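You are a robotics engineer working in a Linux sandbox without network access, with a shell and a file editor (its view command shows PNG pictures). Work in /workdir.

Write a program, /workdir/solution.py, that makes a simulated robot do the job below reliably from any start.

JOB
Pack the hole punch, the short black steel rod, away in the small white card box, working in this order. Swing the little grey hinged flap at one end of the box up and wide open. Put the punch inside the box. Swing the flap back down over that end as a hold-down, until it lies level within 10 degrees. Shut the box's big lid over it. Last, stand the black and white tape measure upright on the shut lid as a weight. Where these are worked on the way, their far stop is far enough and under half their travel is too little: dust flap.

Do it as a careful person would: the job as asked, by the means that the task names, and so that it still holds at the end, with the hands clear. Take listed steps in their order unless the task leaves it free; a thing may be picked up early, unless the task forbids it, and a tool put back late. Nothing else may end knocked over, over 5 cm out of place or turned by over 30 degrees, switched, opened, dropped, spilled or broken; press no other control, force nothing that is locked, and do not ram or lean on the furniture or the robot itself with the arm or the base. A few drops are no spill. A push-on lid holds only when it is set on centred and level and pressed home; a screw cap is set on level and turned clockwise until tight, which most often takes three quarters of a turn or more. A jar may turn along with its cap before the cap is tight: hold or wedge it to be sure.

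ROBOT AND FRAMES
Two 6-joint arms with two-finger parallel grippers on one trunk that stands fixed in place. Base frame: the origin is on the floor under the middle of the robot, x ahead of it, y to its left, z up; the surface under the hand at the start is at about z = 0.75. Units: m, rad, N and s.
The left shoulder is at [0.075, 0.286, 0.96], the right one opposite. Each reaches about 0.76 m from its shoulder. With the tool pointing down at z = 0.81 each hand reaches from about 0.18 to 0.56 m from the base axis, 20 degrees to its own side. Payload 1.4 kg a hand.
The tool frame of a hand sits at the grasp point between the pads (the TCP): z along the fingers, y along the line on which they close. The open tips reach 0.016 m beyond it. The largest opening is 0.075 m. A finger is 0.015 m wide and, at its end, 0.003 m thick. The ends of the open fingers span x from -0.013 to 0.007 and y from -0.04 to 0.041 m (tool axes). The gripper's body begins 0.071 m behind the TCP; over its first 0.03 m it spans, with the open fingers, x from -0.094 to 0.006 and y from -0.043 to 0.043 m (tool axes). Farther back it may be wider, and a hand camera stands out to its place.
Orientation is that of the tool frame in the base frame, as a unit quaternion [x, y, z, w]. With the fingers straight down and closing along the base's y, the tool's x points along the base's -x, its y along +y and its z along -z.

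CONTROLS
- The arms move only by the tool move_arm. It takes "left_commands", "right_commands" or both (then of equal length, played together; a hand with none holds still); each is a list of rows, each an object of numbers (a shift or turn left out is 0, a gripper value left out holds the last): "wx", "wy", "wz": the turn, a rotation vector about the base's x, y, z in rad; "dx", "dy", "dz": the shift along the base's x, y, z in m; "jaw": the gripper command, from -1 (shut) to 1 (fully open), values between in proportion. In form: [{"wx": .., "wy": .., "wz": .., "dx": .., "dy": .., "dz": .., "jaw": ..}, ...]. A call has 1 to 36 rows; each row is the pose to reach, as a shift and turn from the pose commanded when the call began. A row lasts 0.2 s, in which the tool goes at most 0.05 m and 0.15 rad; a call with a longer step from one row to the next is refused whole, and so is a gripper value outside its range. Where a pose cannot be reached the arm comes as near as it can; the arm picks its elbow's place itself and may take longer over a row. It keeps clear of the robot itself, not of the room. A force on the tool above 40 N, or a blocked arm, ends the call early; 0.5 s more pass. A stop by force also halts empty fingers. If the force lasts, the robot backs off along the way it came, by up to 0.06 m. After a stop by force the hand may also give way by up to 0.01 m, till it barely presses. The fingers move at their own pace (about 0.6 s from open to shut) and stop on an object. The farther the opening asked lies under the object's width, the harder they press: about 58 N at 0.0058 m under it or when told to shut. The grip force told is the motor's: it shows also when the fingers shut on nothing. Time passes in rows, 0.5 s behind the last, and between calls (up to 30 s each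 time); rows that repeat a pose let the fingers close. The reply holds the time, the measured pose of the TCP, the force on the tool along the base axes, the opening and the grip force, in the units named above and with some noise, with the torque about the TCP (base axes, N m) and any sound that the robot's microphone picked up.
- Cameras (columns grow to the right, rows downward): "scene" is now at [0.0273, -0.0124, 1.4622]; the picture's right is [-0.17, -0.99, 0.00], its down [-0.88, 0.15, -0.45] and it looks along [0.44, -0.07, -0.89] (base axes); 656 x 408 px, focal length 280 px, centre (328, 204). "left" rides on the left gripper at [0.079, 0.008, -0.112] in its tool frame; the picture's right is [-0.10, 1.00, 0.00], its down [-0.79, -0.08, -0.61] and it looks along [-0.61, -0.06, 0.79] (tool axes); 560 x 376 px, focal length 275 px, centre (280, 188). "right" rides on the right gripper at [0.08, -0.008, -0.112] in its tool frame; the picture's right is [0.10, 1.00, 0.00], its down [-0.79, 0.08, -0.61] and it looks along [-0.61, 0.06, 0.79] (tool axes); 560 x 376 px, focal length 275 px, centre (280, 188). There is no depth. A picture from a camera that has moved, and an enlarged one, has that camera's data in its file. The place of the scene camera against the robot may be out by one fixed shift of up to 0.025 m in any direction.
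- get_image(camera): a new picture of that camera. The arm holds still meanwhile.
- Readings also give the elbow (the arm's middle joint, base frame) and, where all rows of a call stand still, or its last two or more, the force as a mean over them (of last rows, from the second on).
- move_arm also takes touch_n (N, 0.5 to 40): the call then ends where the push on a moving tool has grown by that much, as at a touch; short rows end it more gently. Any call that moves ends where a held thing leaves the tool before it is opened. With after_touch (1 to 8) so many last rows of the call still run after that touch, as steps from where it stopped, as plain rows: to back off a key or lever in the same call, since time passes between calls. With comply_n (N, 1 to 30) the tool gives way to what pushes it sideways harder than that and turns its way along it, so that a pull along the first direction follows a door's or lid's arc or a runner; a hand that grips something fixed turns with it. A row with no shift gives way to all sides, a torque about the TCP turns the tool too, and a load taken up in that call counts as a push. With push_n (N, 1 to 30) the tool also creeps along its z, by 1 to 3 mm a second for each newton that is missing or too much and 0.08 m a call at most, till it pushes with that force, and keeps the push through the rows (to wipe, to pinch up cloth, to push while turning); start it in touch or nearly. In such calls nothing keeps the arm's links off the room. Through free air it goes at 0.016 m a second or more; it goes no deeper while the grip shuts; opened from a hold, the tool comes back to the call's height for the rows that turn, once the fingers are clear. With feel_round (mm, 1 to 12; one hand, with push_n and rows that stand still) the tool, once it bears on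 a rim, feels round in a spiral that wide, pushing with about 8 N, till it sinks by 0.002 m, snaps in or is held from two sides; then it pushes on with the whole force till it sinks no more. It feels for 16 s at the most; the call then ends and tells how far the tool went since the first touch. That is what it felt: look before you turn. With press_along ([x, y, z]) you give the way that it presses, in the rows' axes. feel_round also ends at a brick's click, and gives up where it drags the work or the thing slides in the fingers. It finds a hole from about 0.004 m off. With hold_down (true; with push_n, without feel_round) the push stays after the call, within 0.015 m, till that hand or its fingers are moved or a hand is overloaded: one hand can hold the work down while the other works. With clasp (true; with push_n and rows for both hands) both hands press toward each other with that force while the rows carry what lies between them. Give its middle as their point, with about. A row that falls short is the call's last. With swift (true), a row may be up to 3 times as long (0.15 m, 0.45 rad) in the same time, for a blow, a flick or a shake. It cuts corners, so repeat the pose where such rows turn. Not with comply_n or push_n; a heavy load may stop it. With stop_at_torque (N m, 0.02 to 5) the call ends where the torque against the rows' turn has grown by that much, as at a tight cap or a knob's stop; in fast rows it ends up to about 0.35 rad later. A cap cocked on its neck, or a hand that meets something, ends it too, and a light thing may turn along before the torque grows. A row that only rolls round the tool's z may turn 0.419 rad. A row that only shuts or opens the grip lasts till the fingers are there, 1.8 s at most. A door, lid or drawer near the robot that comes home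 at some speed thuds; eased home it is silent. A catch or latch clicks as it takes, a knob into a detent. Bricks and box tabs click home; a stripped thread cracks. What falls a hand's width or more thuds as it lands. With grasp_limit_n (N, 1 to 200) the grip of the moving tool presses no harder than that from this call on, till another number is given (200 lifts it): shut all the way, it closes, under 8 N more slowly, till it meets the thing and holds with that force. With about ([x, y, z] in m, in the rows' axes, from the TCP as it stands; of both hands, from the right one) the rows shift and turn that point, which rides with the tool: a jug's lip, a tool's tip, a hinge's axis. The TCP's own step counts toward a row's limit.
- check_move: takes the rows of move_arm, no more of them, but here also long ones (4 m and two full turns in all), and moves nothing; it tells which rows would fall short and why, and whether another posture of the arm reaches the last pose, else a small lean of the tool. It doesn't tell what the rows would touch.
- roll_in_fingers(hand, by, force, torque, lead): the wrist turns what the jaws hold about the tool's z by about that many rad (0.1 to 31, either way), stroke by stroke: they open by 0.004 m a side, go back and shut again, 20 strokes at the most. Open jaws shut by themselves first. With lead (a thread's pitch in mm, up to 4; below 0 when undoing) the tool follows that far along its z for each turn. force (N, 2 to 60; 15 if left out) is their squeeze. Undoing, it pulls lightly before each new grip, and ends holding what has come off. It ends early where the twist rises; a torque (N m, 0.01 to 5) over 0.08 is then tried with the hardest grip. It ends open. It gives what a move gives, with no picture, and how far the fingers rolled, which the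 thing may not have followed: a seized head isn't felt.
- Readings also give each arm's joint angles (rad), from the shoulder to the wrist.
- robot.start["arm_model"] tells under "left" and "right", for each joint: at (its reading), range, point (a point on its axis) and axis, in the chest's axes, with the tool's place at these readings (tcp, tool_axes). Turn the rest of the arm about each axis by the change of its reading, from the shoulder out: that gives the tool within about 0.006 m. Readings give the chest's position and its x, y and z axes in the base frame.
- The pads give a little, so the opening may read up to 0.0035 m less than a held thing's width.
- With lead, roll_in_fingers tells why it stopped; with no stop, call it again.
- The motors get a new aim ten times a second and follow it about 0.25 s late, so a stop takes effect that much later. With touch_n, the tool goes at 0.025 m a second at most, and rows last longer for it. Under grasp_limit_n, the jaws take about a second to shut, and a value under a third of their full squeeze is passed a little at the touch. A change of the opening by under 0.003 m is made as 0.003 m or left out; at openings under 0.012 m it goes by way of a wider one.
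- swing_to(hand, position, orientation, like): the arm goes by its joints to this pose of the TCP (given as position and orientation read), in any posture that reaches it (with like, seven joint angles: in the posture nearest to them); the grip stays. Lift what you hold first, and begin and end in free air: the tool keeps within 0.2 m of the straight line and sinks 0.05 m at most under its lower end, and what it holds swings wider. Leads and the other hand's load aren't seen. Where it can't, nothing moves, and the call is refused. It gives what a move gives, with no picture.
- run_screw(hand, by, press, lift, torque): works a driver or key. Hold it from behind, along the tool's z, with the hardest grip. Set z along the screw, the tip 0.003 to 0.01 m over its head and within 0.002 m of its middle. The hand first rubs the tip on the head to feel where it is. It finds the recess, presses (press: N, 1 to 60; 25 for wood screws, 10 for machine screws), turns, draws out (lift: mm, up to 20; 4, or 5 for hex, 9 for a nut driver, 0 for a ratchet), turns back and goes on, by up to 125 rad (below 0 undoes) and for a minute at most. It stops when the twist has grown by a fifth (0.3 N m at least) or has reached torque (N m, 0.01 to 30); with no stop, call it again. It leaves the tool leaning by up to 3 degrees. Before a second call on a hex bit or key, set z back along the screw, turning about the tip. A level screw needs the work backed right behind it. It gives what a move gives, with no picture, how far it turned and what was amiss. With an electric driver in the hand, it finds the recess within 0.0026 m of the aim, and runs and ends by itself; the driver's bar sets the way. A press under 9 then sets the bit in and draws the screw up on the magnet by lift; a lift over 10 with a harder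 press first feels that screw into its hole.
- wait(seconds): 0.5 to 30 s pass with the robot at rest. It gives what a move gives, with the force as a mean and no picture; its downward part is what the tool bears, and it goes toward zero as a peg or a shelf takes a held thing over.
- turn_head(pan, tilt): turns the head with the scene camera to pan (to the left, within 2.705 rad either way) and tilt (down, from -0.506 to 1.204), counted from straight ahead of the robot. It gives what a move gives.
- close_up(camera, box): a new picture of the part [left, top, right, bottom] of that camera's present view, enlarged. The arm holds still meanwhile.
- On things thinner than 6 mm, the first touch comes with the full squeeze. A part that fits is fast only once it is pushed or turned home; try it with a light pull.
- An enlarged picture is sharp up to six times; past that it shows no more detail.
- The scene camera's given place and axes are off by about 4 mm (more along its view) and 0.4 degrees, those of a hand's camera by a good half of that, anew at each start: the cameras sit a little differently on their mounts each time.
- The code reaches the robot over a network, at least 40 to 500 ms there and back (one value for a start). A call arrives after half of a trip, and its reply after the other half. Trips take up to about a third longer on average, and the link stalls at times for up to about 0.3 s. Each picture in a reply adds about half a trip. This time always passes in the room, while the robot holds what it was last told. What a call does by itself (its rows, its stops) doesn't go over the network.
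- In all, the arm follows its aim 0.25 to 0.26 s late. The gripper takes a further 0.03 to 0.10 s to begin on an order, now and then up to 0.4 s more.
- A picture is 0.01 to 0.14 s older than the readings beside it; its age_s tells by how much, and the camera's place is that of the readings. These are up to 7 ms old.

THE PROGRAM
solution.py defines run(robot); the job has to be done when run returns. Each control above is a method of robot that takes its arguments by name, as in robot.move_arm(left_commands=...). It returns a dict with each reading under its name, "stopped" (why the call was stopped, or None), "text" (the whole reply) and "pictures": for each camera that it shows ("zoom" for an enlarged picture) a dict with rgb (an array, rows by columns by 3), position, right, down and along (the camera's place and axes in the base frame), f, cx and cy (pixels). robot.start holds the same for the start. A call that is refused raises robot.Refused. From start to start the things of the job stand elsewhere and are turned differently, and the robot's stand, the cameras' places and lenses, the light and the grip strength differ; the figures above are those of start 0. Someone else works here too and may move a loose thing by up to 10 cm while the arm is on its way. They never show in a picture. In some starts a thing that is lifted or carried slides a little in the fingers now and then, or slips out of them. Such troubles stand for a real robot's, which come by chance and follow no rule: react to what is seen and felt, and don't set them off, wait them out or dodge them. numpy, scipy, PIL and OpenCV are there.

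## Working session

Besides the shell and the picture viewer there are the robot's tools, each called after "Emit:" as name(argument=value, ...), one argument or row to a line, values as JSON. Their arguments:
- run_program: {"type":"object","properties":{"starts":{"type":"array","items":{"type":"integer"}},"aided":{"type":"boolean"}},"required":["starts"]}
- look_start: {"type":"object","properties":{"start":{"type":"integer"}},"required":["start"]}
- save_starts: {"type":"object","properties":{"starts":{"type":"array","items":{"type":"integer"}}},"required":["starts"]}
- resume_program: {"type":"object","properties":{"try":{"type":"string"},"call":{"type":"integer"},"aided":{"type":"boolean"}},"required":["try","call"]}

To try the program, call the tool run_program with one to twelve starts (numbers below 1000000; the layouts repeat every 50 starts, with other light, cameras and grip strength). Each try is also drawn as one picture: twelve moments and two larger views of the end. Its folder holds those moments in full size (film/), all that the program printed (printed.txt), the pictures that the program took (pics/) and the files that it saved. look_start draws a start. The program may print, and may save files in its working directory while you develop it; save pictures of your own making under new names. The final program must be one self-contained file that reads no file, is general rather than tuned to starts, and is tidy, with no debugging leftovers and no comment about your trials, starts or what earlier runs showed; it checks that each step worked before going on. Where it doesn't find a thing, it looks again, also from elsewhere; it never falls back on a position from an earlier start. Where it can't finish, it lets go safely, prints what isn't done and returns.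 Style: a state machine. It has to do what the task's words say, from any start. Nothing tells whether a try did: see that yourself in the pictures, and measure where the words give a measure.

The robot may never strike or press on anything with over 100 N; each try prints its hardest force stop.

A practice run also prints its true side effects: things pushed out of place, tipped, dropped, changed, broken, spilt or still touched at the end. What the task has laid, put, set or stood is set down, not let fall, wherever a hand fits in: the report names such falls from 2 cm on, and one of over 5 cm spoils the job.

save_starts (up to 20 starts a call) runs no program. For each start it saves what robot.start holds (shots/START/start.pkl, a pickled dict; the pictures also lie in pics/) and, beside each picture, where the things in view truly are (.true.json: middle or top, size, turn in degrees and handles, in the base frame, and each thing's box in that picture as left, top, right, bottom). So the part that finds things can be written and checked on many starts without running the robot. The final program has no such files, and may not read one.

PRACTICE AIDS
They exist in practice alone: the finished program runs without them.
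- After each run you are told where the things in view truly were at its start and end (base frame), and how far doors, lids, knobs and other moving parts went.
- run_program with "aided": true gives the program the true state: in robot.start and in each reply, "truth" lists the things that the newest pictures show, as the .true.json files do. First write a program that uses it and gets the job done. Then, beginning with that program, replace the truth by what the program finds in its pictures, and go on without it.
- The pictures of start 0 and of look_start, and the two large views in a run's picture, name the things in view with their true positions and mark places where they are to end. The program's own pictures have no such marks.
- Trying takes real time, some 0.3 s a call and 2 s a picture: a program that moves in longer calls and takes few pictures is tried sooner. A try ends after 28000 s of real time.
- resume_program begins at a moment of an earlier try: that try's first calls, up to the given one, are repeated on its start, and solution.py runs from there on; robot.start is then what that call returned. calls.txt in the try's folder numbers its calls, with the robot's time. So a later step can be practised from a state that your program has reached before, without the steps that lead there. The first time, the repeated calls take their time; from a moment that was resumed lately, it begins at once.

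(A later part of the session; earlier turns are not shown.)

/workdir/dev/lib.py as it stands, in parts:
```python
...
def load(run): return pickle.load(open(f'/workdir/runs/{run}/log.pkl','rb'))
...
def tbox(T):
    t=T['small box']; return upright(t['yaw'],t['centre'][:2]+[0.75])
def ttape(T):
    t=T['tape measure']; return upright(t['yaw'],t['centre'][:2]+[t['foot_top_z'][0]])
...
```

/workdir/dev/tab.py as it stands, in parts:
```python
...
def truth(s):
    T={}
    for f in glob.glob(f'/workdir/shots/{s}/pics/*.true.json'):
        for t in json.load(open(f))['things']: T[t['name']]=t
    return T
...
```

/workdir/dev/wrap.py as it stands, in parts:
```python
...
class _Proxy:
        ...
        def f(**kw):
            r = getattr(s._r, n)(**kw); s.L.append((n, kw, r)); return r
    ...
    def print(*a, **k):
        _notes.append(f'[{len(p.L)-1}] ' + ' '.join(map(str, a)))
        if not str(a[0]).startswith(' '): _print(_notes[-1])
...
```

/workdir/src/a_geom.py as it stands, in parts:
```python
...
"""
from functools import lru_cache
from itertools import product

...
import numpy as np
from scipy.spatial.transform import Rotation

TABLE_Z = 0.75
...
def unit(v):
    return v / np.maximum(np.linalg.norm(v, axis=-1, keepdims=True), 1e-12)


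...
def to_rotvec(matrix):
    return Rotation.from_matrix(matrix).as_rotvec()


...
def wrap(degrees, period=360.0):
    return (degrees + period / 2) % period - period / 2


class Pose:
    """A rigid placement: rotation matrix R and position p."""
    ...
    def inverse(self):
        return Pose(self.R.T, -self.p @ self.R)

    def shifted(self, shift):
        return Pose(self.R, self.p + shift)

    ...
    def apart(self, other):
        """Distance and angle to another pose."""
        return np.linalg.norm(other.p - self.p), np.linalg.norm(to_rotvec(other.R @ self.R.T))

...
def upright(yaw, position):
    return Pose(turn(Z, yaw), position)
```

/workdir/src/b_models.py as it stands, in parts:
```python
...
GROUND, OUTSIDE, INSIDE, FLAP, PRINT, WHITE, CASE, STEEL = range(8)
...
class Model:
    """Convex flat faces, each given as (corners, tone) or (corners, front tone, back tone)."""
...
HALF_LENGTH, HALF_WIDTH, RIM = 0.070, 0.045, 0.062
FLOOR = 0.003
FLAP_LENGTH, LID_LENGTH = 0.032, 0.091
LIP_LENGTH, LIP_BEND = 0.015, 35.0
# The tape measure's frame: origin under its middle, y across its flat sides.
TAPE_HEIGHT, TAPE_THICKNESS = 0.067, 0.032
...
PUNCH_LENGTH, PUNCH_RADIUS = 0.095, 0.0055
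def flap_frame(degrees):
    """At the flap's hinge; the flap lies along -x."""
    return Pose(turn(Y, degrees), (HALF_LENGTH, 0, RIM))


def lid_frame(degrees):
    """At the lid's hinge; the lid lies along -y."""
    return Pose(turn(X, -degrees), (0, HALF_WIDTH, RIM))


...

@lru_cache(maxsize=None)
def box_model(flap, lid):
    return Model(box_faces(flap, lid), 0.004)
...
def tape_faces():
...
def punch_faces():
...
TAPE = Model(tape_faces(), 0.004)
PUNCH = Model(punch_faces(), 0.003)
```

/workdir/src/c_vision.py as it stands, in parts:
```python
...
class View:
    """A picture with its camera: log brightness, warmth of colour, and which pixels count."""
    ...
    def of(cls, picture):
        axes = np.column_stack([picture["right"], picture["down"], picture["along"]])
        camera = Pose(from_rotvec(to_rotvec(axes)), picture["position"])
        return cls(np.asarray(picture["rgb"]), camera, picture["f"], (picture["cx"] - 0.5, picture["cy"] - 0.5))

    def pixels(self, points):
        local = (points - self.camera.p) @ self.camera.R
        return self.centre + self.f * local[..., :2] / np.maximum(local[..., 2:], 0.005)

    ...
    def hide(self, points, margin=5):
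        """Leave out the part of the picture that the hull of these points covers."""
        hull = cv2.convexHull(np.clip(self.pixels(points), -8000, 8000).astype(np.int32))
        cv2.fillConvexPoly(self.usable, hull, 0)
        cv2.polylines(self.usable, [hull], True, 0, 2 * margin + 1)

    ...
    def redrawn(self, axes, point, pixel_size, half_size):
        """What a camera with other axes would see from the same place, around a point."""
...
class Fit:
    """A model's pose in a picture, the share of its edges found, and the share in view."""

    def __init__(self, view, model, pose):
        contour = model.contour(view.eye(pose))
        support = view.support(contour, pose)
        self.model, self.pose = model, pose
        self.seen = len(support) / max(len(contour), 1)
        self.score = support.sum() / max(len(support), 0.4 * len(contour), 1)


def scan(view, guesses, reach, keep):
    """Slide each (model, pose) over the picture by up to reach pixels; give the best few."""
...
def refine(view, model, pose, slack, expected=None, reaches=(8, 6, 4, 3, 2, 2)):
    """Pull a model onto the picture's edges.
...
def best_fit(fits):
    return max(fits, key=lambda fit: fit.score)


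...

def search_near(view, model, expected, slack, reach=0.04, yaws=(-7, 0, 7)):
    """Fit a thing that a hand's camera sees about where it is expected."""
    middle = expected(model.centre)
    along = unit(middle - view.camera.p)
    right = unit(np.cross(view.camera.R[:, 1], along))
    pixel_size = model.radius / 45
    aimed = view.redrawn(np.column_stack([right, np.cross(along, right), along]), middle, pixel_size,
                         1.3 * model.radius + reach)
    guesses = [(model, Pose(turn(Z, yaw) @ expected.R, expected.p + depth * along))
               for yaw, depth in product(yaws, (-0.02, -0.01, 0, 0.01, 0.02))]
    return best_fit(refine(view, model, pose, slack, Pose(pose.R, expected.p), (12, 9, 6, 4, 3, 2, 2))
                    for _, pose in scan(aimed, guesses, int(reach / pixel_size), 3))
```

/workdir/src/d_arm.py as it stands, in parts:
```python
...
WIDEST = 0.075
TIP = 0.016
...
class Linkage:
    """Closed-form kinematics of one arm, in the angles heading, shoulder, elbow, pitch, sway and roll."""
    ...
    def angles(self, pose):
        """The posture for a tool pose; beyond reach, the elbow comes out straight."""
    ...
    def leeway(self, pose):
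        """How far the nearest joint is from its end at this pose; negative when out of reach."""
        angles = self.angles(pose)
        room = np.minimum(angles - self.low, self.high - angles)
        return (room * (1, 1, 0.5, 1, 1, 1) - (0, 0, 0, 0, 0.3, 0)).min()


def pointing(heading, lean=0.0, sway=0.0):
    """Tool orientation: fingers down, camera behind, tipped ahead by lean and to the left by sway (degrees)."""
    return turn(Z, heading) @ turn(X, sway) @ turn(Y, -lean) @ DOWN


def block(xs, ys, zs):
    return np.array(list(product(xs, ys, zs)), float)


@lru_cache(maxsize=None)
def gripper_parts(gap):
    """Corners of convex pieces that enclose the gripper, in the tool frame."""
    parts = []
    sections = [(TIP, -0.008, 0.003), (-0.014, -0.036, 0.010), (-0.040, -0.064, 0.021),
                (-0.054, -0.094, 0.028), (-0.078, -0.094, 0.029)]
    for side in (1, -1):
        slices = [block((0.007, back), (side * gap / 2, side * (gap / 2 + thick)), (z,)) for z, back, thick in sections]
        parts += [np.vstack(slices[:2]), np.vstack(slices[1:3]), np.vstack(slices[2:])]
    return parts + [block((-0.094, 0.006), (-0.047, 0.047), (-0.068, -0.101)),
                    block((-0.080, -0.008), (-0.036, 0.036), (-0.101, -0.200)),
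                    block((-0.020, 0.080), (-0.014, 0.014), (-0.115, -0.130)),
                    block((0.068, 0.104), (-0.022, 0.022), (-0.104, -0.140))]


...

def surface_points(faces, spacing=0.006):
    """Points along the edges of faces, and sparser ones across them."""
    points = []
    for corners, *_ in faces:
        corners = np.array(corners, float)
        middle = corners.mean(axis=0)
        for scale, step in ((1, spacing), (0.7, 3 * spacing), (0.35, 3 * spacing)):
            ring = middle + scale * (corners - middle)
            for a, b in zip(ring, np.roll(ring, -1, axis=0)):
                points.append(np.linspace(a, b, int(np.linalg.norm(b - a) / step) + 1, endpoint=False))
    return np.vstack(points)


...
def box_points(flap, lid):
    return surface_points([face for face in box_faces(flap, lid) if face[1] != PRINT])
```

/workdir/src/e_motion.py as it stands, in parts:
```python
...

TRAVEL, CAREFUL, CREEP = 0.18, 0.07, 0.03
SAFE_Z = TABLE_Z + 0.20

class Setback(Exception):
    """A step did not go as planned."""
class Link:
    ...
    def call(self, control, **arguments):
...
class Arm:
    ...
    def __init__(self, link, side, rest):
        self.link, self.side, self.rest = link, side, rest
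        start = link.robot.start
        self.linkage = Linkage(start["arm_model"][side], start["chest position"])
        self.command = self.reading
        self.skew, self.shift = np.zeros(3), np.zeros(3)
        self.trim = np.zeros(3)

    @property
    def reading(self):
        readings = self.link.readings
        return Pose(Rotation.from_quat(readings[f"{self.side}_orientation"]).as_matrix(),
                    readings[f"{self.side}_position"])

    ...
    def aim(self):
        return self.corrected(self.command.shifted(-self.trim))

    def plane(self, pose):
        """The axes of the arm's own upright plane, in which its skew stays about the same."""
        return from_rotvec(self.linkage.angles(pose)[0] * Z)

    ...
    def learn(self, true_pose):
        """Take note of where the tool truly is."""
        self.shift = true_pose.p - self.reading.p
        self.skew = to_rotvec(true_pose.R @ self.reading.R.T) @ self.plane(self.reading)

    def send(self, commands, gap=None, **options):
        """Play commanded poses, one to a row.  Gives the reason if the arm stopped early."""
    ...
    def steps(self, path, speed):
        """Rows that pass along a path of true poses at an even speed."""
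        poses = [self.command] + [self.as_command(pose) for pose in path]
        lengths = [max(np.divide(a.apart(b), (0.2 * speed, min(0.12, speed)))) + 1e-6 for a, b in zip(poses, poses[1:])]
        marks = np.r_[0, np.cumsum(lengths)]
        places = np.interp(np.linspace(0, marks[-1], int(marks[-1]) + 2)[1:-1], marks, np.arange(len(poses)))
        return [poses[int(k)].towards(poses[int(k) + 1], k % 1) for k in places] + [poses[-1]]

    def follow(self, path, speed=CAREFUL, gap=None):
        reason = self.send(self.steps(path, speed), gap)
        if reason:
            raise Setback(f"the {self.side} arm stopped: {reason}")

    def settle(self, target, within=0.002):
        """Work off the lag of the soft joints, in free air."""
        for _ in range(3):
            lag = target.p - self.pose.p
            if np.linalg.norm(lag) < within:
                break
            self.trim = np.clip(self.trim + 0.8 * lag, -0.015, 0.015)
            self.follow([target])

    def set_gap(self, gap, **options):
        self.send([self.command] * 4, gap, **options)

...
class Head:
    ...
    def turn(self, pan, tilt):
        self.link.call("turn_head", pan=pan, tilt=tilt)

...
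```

```bash
cd /workdir && python3 - <<'E'
import re
p='src/a_geom.py'; s=open(p).read()
s=s.replace("from functools import lru_cache\n","from collections import Counter, namedtuple\nfrom enum import Enum, auto\nfrom functools import lru_cache\n")
s=s.replace("from scipy.spatial.transform","from scipy.spatial import cKDTree\nfrom scipy.spatial.transform")
open(p,'w').write(s)
p='src/b_models.py'; s=open(p).read()
s=s.replace("LIP_LENGTH, LIP_BEND = 0.015, 35.0","LIP_LENGTH, LIP_BEND = 0.017, 35.0")
s=s.replace("PUNCH = Model(punch_faces(), 0.003)\n","TAPE_ON_LID = Model(tape_faces(), 0.004, WHITE)\nPUNCH = Model(punch_faces(), 0.003)\n")
open(p,'w').write(s)
p='src/c_vision.py'; s=open(p).read()
s=s.replace('''    """A model's pose in a picture, the share of its edges found, and the share in view."""''','''    """A model's pose in a picture; score is the share of its edges found, evidence their surplus over the missing."""''')
s=s.replace('''        self.model, self.pose = model, pose
        self.seen = len(support) / max(len(contour), 1)
''','''        self.view, self.model, self.pose = view, model, pose
        self.seen = len(support) / max(len(contour), 1)
        self.evidence = (support - 0.5).sum()
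''')
s=s.replace("key=lambda fit: fit.score)","key=lambda fit: fit.evidence)")
open(p,'w').write(s)
p='src/d_arm.py'; s=open(p).read()
a=s.index('@lru_cache(maxsize=None)\ndef gripper_planes'); b=s.index('def surface_points')
s=s[:a]+'''class Bulk:
    """The room that a gripper takes up, along with the corners of what it holds (tool frame)."""

    WAYS = np.unique(np.round(unit(np.vstack([[way for way in product(range(-2, 3), repeat=3) if any(way)],
                                              block((0,), (1, -1), (0.23, 0.42))])), 6), axis=0).astype(np.float32)

    def __init__(self, gap, *load):
        parts = gripper_parts(gap) + list(load)
        self.corners = np.vstack(parts)
        self.extents = np.array([(part @ self.WAYS.T).max(axis=0) for part in parts], np.float32)

    def underside(self, tool):
        return tool(self.corners)[:, 2].min()

    def clearance(self, tool, points, enough):
        """Distance to the nearest of some points, up to enough."""
        local = ((points - tool.p) @ tool.R).astype(np.float32)
        near = (local > self.corners.min(axis=0) - enough) & (local < self.corners.max(axis=0) + enough)
        along = self.WAYS @ local[near.all(axis=1)].T
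        return min(float((along - extent[:, None]).max(axis=0).min(initial=enough)) for extent in self.extents)


'''+s[b:]
s=s.replace('@lru_cache(maxsize=None)\ndef gripper_parts','def gripper_parts')
s=s.replace('''def block(xs''','''def fingertips(R, place, aside=0.0):
    """The tool pose that has the fingers' ends, or the point aside of them along the tool's y, at a place."""
    return Pose(R, place - R @ (0, aside, TIP))


def block(xs''')
open(p,'w').write(s)

p='src/e_motion.py'; s=open(p).read()
a=s.index('    def set_gap'); 
s=s[:a]+'''    def set_gap(self, gap):
        self.send([self.command] * 4, gap)

    def lower(self, target, spare=0.008):
        """Go down to where something should be met, and feel for it; stay barely pressing."""
        self.follow([target.shifted(spare * Z)], CREEP)
        for _ in range(3):
            height = self.pose.p[2]
            touched = self.send(self.steps([target.shifted(-1.5 * spare * Z)], CREEP / 2), touch_n=4)
            print('  lower', round(1000 * (height - target.p[2]), 1), round(1000 * (self.pose.p[2] - target.p[2]), 1), bool(touched), self.link.readings[f"{self.side}_force"])
            if not touched or self.pose.p[2] < target.p[2] + 0.004 or self.pose.p[2] > height - 0.001:
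                break

    def within_reach(self, pose, pivot):
        """The pose, tipped outwards about a point as far as the wrist needs."""
        across, options = self.plane(pose) @ Y, []
        for lean in range(0, 62, 2):
            tip = turn(across, -lean)
            options.append(Pose(tip @ pose.R, pivot + tip @ (pose.p - pivot)))
            if self.linkage.leeway(options[-1]) > 0.12:
                break
        return max(options, key=self.linkage.leeway)

    def travel(self, goal, gap=None, obstacles=None):
        """Go to a pose: high above everything on the table, or low and over the given points."""
        bulk = Bulk(self.gap, self.load) if self.holding else Bulk(WIDEST)

        def is_clear(pose):
            if obstacles is None:
                return bulk.underside(pose) > SAFE_Z
            return bulk.underside(pose) > TABLE_Z + 0.02 and bulk.clearance(pose, obstacles, 0.03) > 0.022

        def column(pose):
            poses = [pose]
            while not is_clear(poses[-1]):
                higher = pose.shifted(0.01 * len(poses) * Z)
                poses.append(self.within_reach(higher, higher.p))
            return poses

        up, down = column(self.aim), column(goal)[::-1]
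        postures = np.linspace(self.linkage.angles(up[-1]), self.linkage.angles(down[0]), 24)
        across = [column(self.linkage.pose(angles))[-1] for angles in postures[1:-1]]
        self.follow(up + across + down, CARRY if self.holding else TRAVEL, gap)

    def park(self):
        if self.aim.apart(self.rest)[0] > 0.06:
            self.travel(self.rest)
        self.skew, self.shift, self.trim = np.zeros((3, 3))

    def look(self):
        """A picture from the hand's camera, with the gripper and its load left out."""
        view = View.of(self.link.call("get_image", camera=self.side)["pictures"][self.side])
        view.camera = self.pose @ self.reading.inverse() @ view.camera
        for part in gripper_parts(self.gap)[:7] + [self.load] * self.holding:
            view.hide(self.pose(part))
        return view

    def align(self, model, pose, doubt):
        """See a thing whose pose is known, learn from it where the tool truly is, and give the correction."""
        fit = search_near(self.look(), model, pose, doubt)
        print('  align', self.side, (1000 * (fit.pose.p - pose.p)).round(1), np.degrees(to_rotvec(fit.pose.R @ pose.R.T)).round(1), round(fit.score, 2), round(fit.seen, 2), keep=(fit, pose, doubt))
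        if fit.score < 0.55:
            raise Setback(f"the {self.side} hand does not see the thing where it was")
        before = self.pose
        self.learn(pose @ fit.pose.inverse() @ before)
        return before.apart(self.pose)[0]

    def close_in(self, model, pose, hover):
        """Come to a pose over a thing, looking and correcting until the hand sees that it is there."""
        self.align(model, pose, FIRST_SIGHT)
        self.follow([hover], CARRY)
        for _ in range(4):
            correction = self.align(model, pose, SECOND_SIGHT)
            self.follow([hover])
            if correction < 0.005:
                self.settle(hover)
                return
        raise Setback(f"the thing under the {self.side} hand is not seen in one place")


class Head:
    """The head camera, turned to the table."""

    def __init__(self, link):
        self.link, self.angles, self.overview, self.height_error = link, None, None, 0.0

    def view_of(self, picture):
        view = View.of(picture)
        view.camera = view.camera.shifted(-self.height_error * Z)
        return view

    def look(self, pan, tilt):
        if (pan, tilt) != self.angles:
            self.link.call("turn_head", pan=pan, tilt=tilt)
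            self.angles = pan, tilt
        self.overview = self.view_of(self.link.call("get_image", camera="scene")["pictures"]["scene"])
        return self.overview

    def close_up(self, point, radius):
        size = np.array(self.overview.grey.shape[::-1])
        half = np.clip(radius * self.overview.f / self.overview.depth(point), 16, size[1] / 2) * size / size[1]
        middle = np.clip(self.overview.pixels(point), half, size - half)
        box = [int(n) for n in np.r_[middle - half, middle + half]]
        return self.view_of(self.link.call("close_up", camera="scene", box=box)["pictures"]["zoom"])

'''
s=s.replace("TRAVEL, CAREFUL, CREEP = 0.18, 0.07, 0.03\nSAFE_Z = TABLE_Z + 0.20","TRAVEL, CARRY, CAREFUL, CREEP = 0.18, 0.12, 0.07, 0.03\nSAFE_Z = TABLE_Z + 0.19")
s=s.replace('''        self.skew, self.shift = np.zeros(3), np.zeros(3)
        self.trim = np.zeros(3)

    @property''','''        self.skew, self.shift, self.trim = np.zeros((3, 3))
        self.load = None

    @property
    def holding(self):
        return self.load is not None and self.gap > 0.004

    @property''')
s=s.replace("    def settle(self, target, within=0.002):","    def settle(self, target, within=0.003):").replace("self.trim + 0.8 * lag","self.trim + 0.7 * lag")
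open(p,'w').write(s)

p='src/c_vision.py'; s=open(p).read()
a=s.index('def search_near')
s=s[:a]+'''# How far a thing may be from where a hand expects it: across and along the view, in yaw and in tilt (degrees).
Doubt = namedtuple("Doubt", "reach depths yaws slack")
FIRST_SIGHT = Doubt(0.045, (-0.02, -0.01, 0, 0.01, 0.02), (-6, 0, 6), (0.03, 0.03, 0.02, 3, 3, 4))
SECOND_SIGHT = Doubt(0.02, (-0.006, 0, 0.006), (0,), (0.006, 0.006, 0.004, 0.5, 0.5, 0.7))


def search_near(view, model, expected, doubt):
    """Fit a thing that a hand's camera sees about where it is expected."""
    middle = expected(model.centre)
    along = unit(middle - view.camera.p)
    right = unit(np.cross(view.camera.R[:, 1], along))
    pixel_size = model.radius / 45
    aimed = view.redrawn(np.column_stack([right, np.cross(along, right), along]), middle, pixel_size,
                         1.3 * model.radius + doubt.reach)
    guesses = [(model, Pose(turn(Z, yaw) @ expected.R, expected.p + depth * along))
               for yaw, depth in product(doubt.yaws, doubt.depths)]
    starts = [expected] + [pose for _, pose in scan(aimed, guesses, int(doubt.reach / pixel_size), 3)]
    return best_fit(refine(view, model, pose, doubt.slack, expected, (12, 9, 6, 4, 3, 2, 2)) for pose in starts)

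'''
open(p,'w').write(s)
E
cat > src/g_ways.py <<'E'

# ------------------------------------------------------------------ ways to do each step

# A path of tool poses, the first of them hovering clear of the work; the fingers' gap; how little it is liked.
Way = namedtuple("Way", "path gap cost")
Choice = namedtuple("Choice", "merit arm way")
PUNCH_LEANS, TAPE_LEANS = (20, 30, 12, 40), (10, 0, 20, -10, 30, -20, 40)


def rank(arms, ways, obstacles, wanted=0.012):
    """The arm and way with the most room: from the joints' ends, from the obstacles and from the table."""
    best = Choice(-np.inf, None, None)
    for way in sorted(ways, key=lambda way: way.cost):
        leeways = [min(arm.linkage.leeway(pose) for pose in way.path) for arm in arms]
        merit = min(max(leeways) / 0.16, 1)
        if merit - way.cost * abs(merit) > best.merit:
            bulk = Bulk(way.gap)
            body = bulk.corners[bulk.corners[:, 2] < 0]
            room = min(min(bulk.clearance(pose, obstacles, wanted), pose(body)[:, 2].min() - TABLE_Z - 0.005)
                       for pose in way.path)
            merit = min(merit, room / wanted)
            merit -= way.cost * abs(merit)
            if merit > best.merit:
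                best = Choice(merit, arms[np.argmax(leeways)], way)
    return best


def feasible(choice):
    if choice.merit <= 0:
        raise Setback("no hand has a clear way to the work")
    return choice.arm, choice.way


def hooking_ways(box):
    """One finger of the open hand dips into the box, goes under the flap's edge and rises."""
    track = [(0.015, RIM + 0.022), (0.022, RIM + 0.005), (0.036, RIM - 0.022), (0.053, RIM - 0.022),
             (0.056, RIM + 0.045)]
    holds = [(80, 40, -40), (95, 30, -40), (65, 50, -40), (65, 40, -40), (110, 30, -40), (50, 60, -35),
             (95, 40, -35), (125, 30, -45)]
    for (k, hold), y in product(enumerate(holds), (0.01, 0, -0.01)):
        path = [box @ fingertips(pointing(*hold), (x, y, z), WIDEST / 2 + 0.0015) for x, z in track]
        yield Way(path, WIDEST, 0.04 * k + 3 * (0.01 - y))


def turning_ways(box, start, ends):
    """The fingers go either side of the raised flap and turn with it about its hinge, to one of some angles."""
    for (k, end), lean, y in product(enumerate(ends), (40, 48, 32, 56), (0.008, -0.004)):
        track = [(start, 0.052), (start, 0.013)] + [(angle, 0.013) for angle in np.linspace(start, end, 7)[1:]]
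        path = [box @ flap_frame(angle) @ fingertips(pointing(90, lean, -90), (-out, y, 0))
                for angle, out in track + [(end - 4 * np.sign(end - start), 0.052)]]
        yield Way(path, 0.03, 0.25 * k + abs(lean - 42) / 100 + 3 * (0.008 - y))


def flap_sweeping_ways(box, start):
    """The shut fingers come behind the flap and sweep it round until it lies on its stop."""
    track = [(start, 0.056, 0.02), (start, 0.024, 0.016)]
    track += [(angle, 0.023, 0.004) for angle in np.linspace(start, -18, 10)]
    places = [flap_frame(angle)((-out, 0.005, off)) for angle, out, off in track]
    if start < 80:
        places[0] = places[1] + 0.025 * Z
    for heading, lean, sway in product((90, 70, 110), (40, 30, 50), (30, 15, 0, -15)):
        path = [box @ fingertips(pointing(heading, lean, sway), place) for place in places + [places[-1] + 0.05 * Z]]
        best_sway = 30 if start > 100 else 0
        yield Way(path, 0.0, abs(heading - 90) / 200 + abs(lean - 40) / 200 + abs(sway - best_sway) / 80)


def lid_sweeping_ways(box, start):
    """The shut fingers come down behind the lid and sweep it round until it lies on the rim."""
    track = [(start, 0.078, 0.028)] + [(angle, 0.075, 0) for angle in np.linspace(start, -3, 10)]
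    places = [lid_frame(angle)((0, -out, off)) for angle, out, off in track]
    places = [places[0] + 0.05 * Z, *places, places[-1] + 0.05 * Z]
    for heading, ahead, sway in product(range(30, 151, 30), (15, 0, 25, 35, 45), (0, 15, -15, 30, -30)):
        R = turn(X, ahead) @ turn(Y, sway) @ pointing(heading)
        yield Way([box @ fingertips(R, place) for place in places], 0.0,
                  abs(heading - 90) / 500 + abs(ahead - 12) / 100 + abs(sway) / 200)


def punch_taking_ways(punch, lean):
    """The fingers come down either side of the punch's middle, to the surface that it lies on."""
    for heading, sway, gap in product((0, 180), (0, 8, -8, 16, -16), (0.04, 0.026)):
        grip = punch @ fingertips(pointing(heading, lean, sway), (-0.003, 0, 0.002 - PUNCH_RADIUS))
        yield Way([grip.shifted(0.025 * Z), grip], gap, abs(sway) / 40 + 10 * (0.04 - gap) + heading / 9000)


def punch_laying_ways(box, lean):
    """The punch goes down lengthwise in the middle of the box."""
    for heading, slant, sway, y in product((180, 0), (0, 12, -12), range(-24, 25, 6), (0, 0.012, -0.012)):
        rest = box @ fingertips(pointing(heading + slant, lean, sway), (0.003 if heading else -0.003, y, FLOOR + 0.002))
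        yield Way([rest.shifted((RIM + 0.02) * Z), rest], 0.022,
                  abs(slant) / 100 + abs(sway) / 200 + 5 * abs(y) + (0.1 if heading == 0 else 0))


def tape_grip(heading, lean):
    return Pose(pointing(heading, lean), 0.6 * TAPE_HEIGHT * Z)


def tape_taking_ways(tape, lean):
    """The fingers come down over the tape measure's flat sides."""
    for heading, gap, sway in product((0, 180), (WIDEST, 0.06), (0, 8, -8, 16, -16)):
        grip = tape @ tape_grip(heading, lean)
        grip = Pose(turn(tape.R @ X, sway) @ grip.R, grip.p)
        yield Way([grip.shifted(0.06 * Z), grip], gap, abs(sway) / 25 + 10 * (WIDEST - gap))


def tape_standing_ways(box, lean):
    """The tape measure comes down on the middle of the shut lid, turned any way."""
    for heading in range(0, 360, 15):
        rest = (box @ tape_grip(heading, lean)).shifted((RIM + 0.001) * Z)
        yield Way([rest.shifted(0.025 * Z), rest], WIDEST, abs(wrap(box.yaw + heading)) / 1000)

E
cat > dev/t7.py <<'E'
from lib import *
from tab import truth
class A:
    def __init__(s,st,side): s.linkage=Linkage(st['arm_model'][side],st['chest position']); s.side=side
TP=surface_points(tape_faces())
for s in range(38):
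    st=pickle.load(open(f'shots/{s}/start.pkl','rb')); T=truth(s); arms=[A(st,'left'),A(st,'right')]
    box=tbox(T); tape=ttape(T) if 'tape measure' in T else None; tp=tape(TP) if tape else np.zeros((0,3))
    punch=upright(T['hole punch']['yaw']+90,T['hole punch']['centre'])
    ob=lambda f,l: np.vstack([box(box_points(f,l)),tp])
    t0=time.time(); f=lambda c:f'{c.arm.side[0]}{c.merit:5.2f}/{c.way.cost:.2f}'
    o=[rank(arms,hooking_ways(box),ob(None,110)),rank(arms,turning_ways(box,62,(135,115,95)),ob(None,110),0.008),rank(arms,flap_sweeping_ways(box,130),ob(None,110),0.008),rank(arms,lid_sweeping_ways(box,110),tp)]
    def pair(tk,ly,leans,o1,o2):
        best=None
        for l in leans:
            for a in arms:
                p=rank([a],tk(l),o1); 
                if p.merit<=0: continue
                q=rank([a],ly(l),o2); m=min(p.merit,q.merit)
                if best is None or m>best[0]+0.05: best=(m,l,p,q)
        return f'{best[1]} {f(best[2])} {f(best[3])}' if best else 'NONE'
    print(s,box.p[:2],round(box.yaw),*map(f,o),'|',pair(lambda l:punch_taking_ways(punch,l),lambda l:punch_laying_ways(box,l),PUNCH_LEANS,ob(130,110),ob(130,110)),'|',
      tape and pair(lambda l:tape_taking_ways(tape,l),lambda l:tape_standing_ways(box,l),TAPE_LEANS,box(box_points(None,0)),box(box_points(None,0))),round(time.time()-t0,1))
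E
python3 dev/t7.py
```

```text
0 [ 0.424 -0.009] -162 l 0.78/0.00 l 0.98/0.02 l 1.00/0.00 r 0.83/0.16 | 12 r 1.00/0.00 r 0.47/0.09 | 10 l 1.00/0.00 l 1.00/0.00 0.5
1 [ 0.375 -0.06 ] -61 l 0.78/0.00 r 0.98/0.02 r 1.00/0.00 r 0.91/0.09 | 12 r 1.00/0.00 r 0.47/0.09 | 10 l 1.00/0.00 l 1.00/0.00 0.5
2 [0.385 0.045] -37 r 0.78/0.00 r 0.98/0.02 r 1.00/0.00 l 0.97/0.03 | 12 r 1.00/0.00 r 0.47/0.09 | 10 l 1.00/0.00 l 0.99/0.01 0.6
3 [0.481 0.028] -94 l 0.78/0.00 r 0.98/0.02 r 1.00/0.00 l 0.70/0.29 | 20 l 0.58/0.42 l 0.42/0.21 | 20 l 1.00/0.00 l 1.00/0.00 0.5
4 [0.496 0.069] -86 l 0.78/0.00 r 0.94/0.06 r 1.00/0.00 l 0.71/0.29 | 20 r 1.00/0.00 r 0.29/0.12 | 20 l 1.00/0.00 l 1.00/0.00 0.4
5 [0.381 0.083] -99 l 0.78/0.00 l 0.98/0.02 l 1.00/0.00 l 0.97/0.03 | 12 r 1.00/0.00 r 0.47/0.09 | 10 l 1.00/0.00 l 0.99/0.01 0.6
6 [0.386 0.064] -79 l 0.78/0.00 r 0.98/0.02 r 1.00/0.00 l 0.97/0.03 | 12 r 1.00/0.00 r 0.47/0.09 | 10 l 1.00/0.00 l 1.00/0.00 0.5
7 [0.383 0.022] -73 l 0.78/0.00 r 0.98/0.02 r 1.00/0.00 l 0.91/0.09 | 12 r 1.00/0.00 r 0.47/0.09 | 10 l 1.00/0.00 l 1.00/0.00 0.7
8 [0.448 0.088] -120 l 0.78/0.00 l 0.98/0.02 l 1.00/0.00 r 0.82/0.18 | 20 l 0.58/0.42 l 0.42/0.21 | 10 l 1.00/0.00 l 1.00/0.00 0.6
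9 [ 0.381 -0.048] -42 l 0.78/0.00 r 0.98/0.02 r 1.00/0.00 l 0.90/0.10 | 12 r 1.00/0.00 r 0.47/0.09 | 10 l 1.00/0.00 l 1.00/0.00 0.5
10 [ 0.318 -0.052] -81 l 0.78/0.00 r 0.90/0.10 r 0.95/0.05 r 0.97/0.03 | 12 r 1.00/0.00 r 0.47/0.09 | 10 l 1.00/0.00 l 0.99/0.01 0.5
11 [0.428 0.054] -86 l 0.78/0.00 r 0.98/0.02 r 1.00/0.00 l 0.85/0.13 | 20 r 1.00/0.00 r 0.42/0.21 | 10 l 1.00/0.00 l 1.00/0.00 0.5
12 [ 0.383 -0.023] -107 l 0.78/0.00 l 0.94/0.06 r 0.95/0.05 r 0.91/0.09 | 12 r 1.00/0.00 r 0.47/0.09 | 10 l 1.00/0.00 l 1.00/0.00 0.5
13 [0.483 0.005] -90 l 0.78/0.00 r 0.98/0.02 r 1.00/0.00 l 0.70/0.30 | 20 r 1.00/0.00 r 0.42/0.21 | 20 l 1.00/0.00 l 1.00/0.00 0.4
14 [ 0.372 -0.034] -96 l 0.78/0.00 r 0.90/0.10 r 1.00/0.00 r 0.91/0.09 | 12 r 1.00/0.00 r 0.47/0.09 | 10 l 1.00/0.00 l 0.99/0.01 0.5
15 [0.402 0.042] -128 l 0.78/0.00 l 0.98/0.02 l 1.00/0.00 r 0.90/0.10 | 12 r 1.00/0.00 r 0.47/0.09 | 10 l 1.00/0.00 l 0.99/0.01 0.5
16 [0.473 0.091] -83 l 0.78/0.00 r 0.94/0.06 r 1.00/0.00 l 0.79/0.21 | 20 l 0.58/0.42 l 0.36/0.31 | 10 l 1.00/0.00 l 0.99/0.01 0.5
17 [0.395 0.041] -45 r 0.78/0.00 r 0.98/0.02 r 1.00/0.00 l 0.97/0.03 | 12 r 1.00/0.00 r 0.47/0.09 | 10 l 1.00/0.00 l 1.00/0.00 0.6
18 [0.352 0.113] -104 l 0.78/0.00 l 0.98/0.02 l 1.00/0.00 l 0.97/0.03 | 12 r 1.00/0.00 r 0.47/0.09 | 10 l 1.00/0.00 l 1.00/0.00 0.7
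19 [0.451 0.034] -39 r 0.78/0.00 r 0.98/0.02 r 1.00/0.00 l 0.90/0.10 | 20 r 1.00/0.00 r 0.42/0.21 | 10 l 1.00/0.00 l 0.99/0.01 0.4
20 [0.452 0.02 ] -81 l 0.78/0.00 r 0.98/0.02 r 1.00/0.00 l 0.82/0.18 | 20 r 1.00/0.00 r 0.42/0.21 | 10 l 1.00/0.00 l 0.99/0.01 0.5
21 [ 0.377 -0.031] -52 l 0.78/0.00 r 0.98/0.02 r 1.00/0.00 l 0.90/0.10 | 12 r 1.00/0.00 r 0.47/0.09 | 10 l 1.00/0.00 l 0.99/0.01 0.5
22 [0.385 0.003] -52 l 0.78/0.00 r 0.98/0.02 r 1.00/0.00 l 0.90/0.10 | 12 r 1.00/0.00 r 0.47/0.09 | 10 l 1.00/0.00 l 0.99/0.01 0.7
23 [0.41  0.005] -74 l 0.78/0.00 r 0.98/0.02 r 1.00/0.00 l 0.90/0.10 | 12 r 1.00/0.00 r 0.47/0.09 | 10 l 1.00/0.00 l 1.00/0.00 0.5
24 [ 0.474 -0.031] -103 l 0.78/0.00 r 0.98/0.02 r 1.00/0.00 r 0.77/0.22 | 12 r 1.00/0.00 r 0.47/0.09 | 20 l 1.00/0.00 l 0.95/0.04 0.5
25 [ 0.463 -0.017] -130 l 0.78/0.00 l 0.98/0.02 l 1.00/0.00 r 0.90/0.10 | 12 r 1.00/0.00 r 0.47/0.09 | 20 l 1.00/0.00 l 0.99/0.01 0.5
26 [0.415 0.027] -136 l 0.78/0.00 l 0.98/0.02 l 1.00/0.00 r 0.90/0.10 | 12 r 1.00/0.00 r 0.47/0.09 | 10 l 1.00/0.00 l 1.00/0.00 0.5
27 [0.417 0.138] -93 l 0.78/0.00 l 0.98/0.02 r 1.00/0.00 l 0.96/0.03 | 20 r 1.00/0.00 r 0.41/0.24 | 10 l 1.00/0.00 l 1.00/0.00 0.5
28 [ 0.441 -0.041] -108 l 0.78/0.00 r 0.98/0.02 r 1.00/0.00 r 0.88/0.10 | 12 r 1.00/0.00 r 0.47/0.09 | 20 l 1.00/0.00 l 1.00/0.00 0.5
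29 [0.447 0.018] -78 l 0.78/0.00 r 0.98/0.02 r 1.00/0.00 l 0.82/0.18 | 20 r 1.00/0.00 r 0.42/0.21 | 10 l 1.00/0.00 l 1.00/0.00 0.6
30 [ 0.381 -0.071] -46 l 0.78/0.00 r 0.98/0.02 r 1.00/0.00 r 0.91/0.09 | 12 r 1.00/0.00 r 0.47/0.09 | 20 l 1.00/0.00 l 1.00/0.00 0.5
31 [ 0.387 -0.054] -49 l 0.78/0.00 r 0.98/0.02 r 1.00/0.00 l 0.90/0.10 | 12 r 1.00/0.00 r 0.47/0.09 | 10 l 1.00/0.00 l 1.00/0.00 0.5
32 [ 0.343 -0.076] -34 r 0.78/0.00 r 0.98/0.02 r 1.00/0.00 r 0.97/0.03 | 12 r 1.00/0.00 r 0.47/0.09 | 10 l 1.00/0.00 l 1.00/0.00 0.5
33 [ 0.523 -0.027] -78 l 0.78/0.00 r 0.98/0.02 r 1.00/0.00 r 0.61/0.39 | 20 r 1.00/0.00 r 0.42/0.21 | 30 l 1.00/0.00 l 0.98/0.02 0.5
34 [0.41  0.041] -86 l 0.78/0.00 r 0.98/0.02 r 1.00/0.00 l 0.90/0.10 | 12 r 1.00/0.00 r 0.47/0.09 | 10 l 1.00/0.00 l 1.00/0.00 0.6
35 [0.475 0.075] -93 l 0.78/0.00 r 0.94/0.06 r 1.00/0.00 l 0.77/0.23 | 20 l 0.58/0.42 l 0.42/0.21 | 10 l 1.00/0.00 l 1.00/0.00 0.6
36 [0.414 0.059] -90 l 0.78/0.00 r 0.98/0.02 r 1.00/0.00 l 0.90/0.10 | 12 r 1.00/0.00 r 0.47/0.09 | 10 l 1.00/0.00 l 1.00/0.00 0.6
37 [ 0.371 -0.002] -122 l 0.78/0.00 l 0.98/0.02 l 1.00/0.00 r 0.97/0.03 | 12 r 1.00/0.00 r 0.47/0.09 | 10 l 1.00/0.00 l 1.00/0.00 0.5
```

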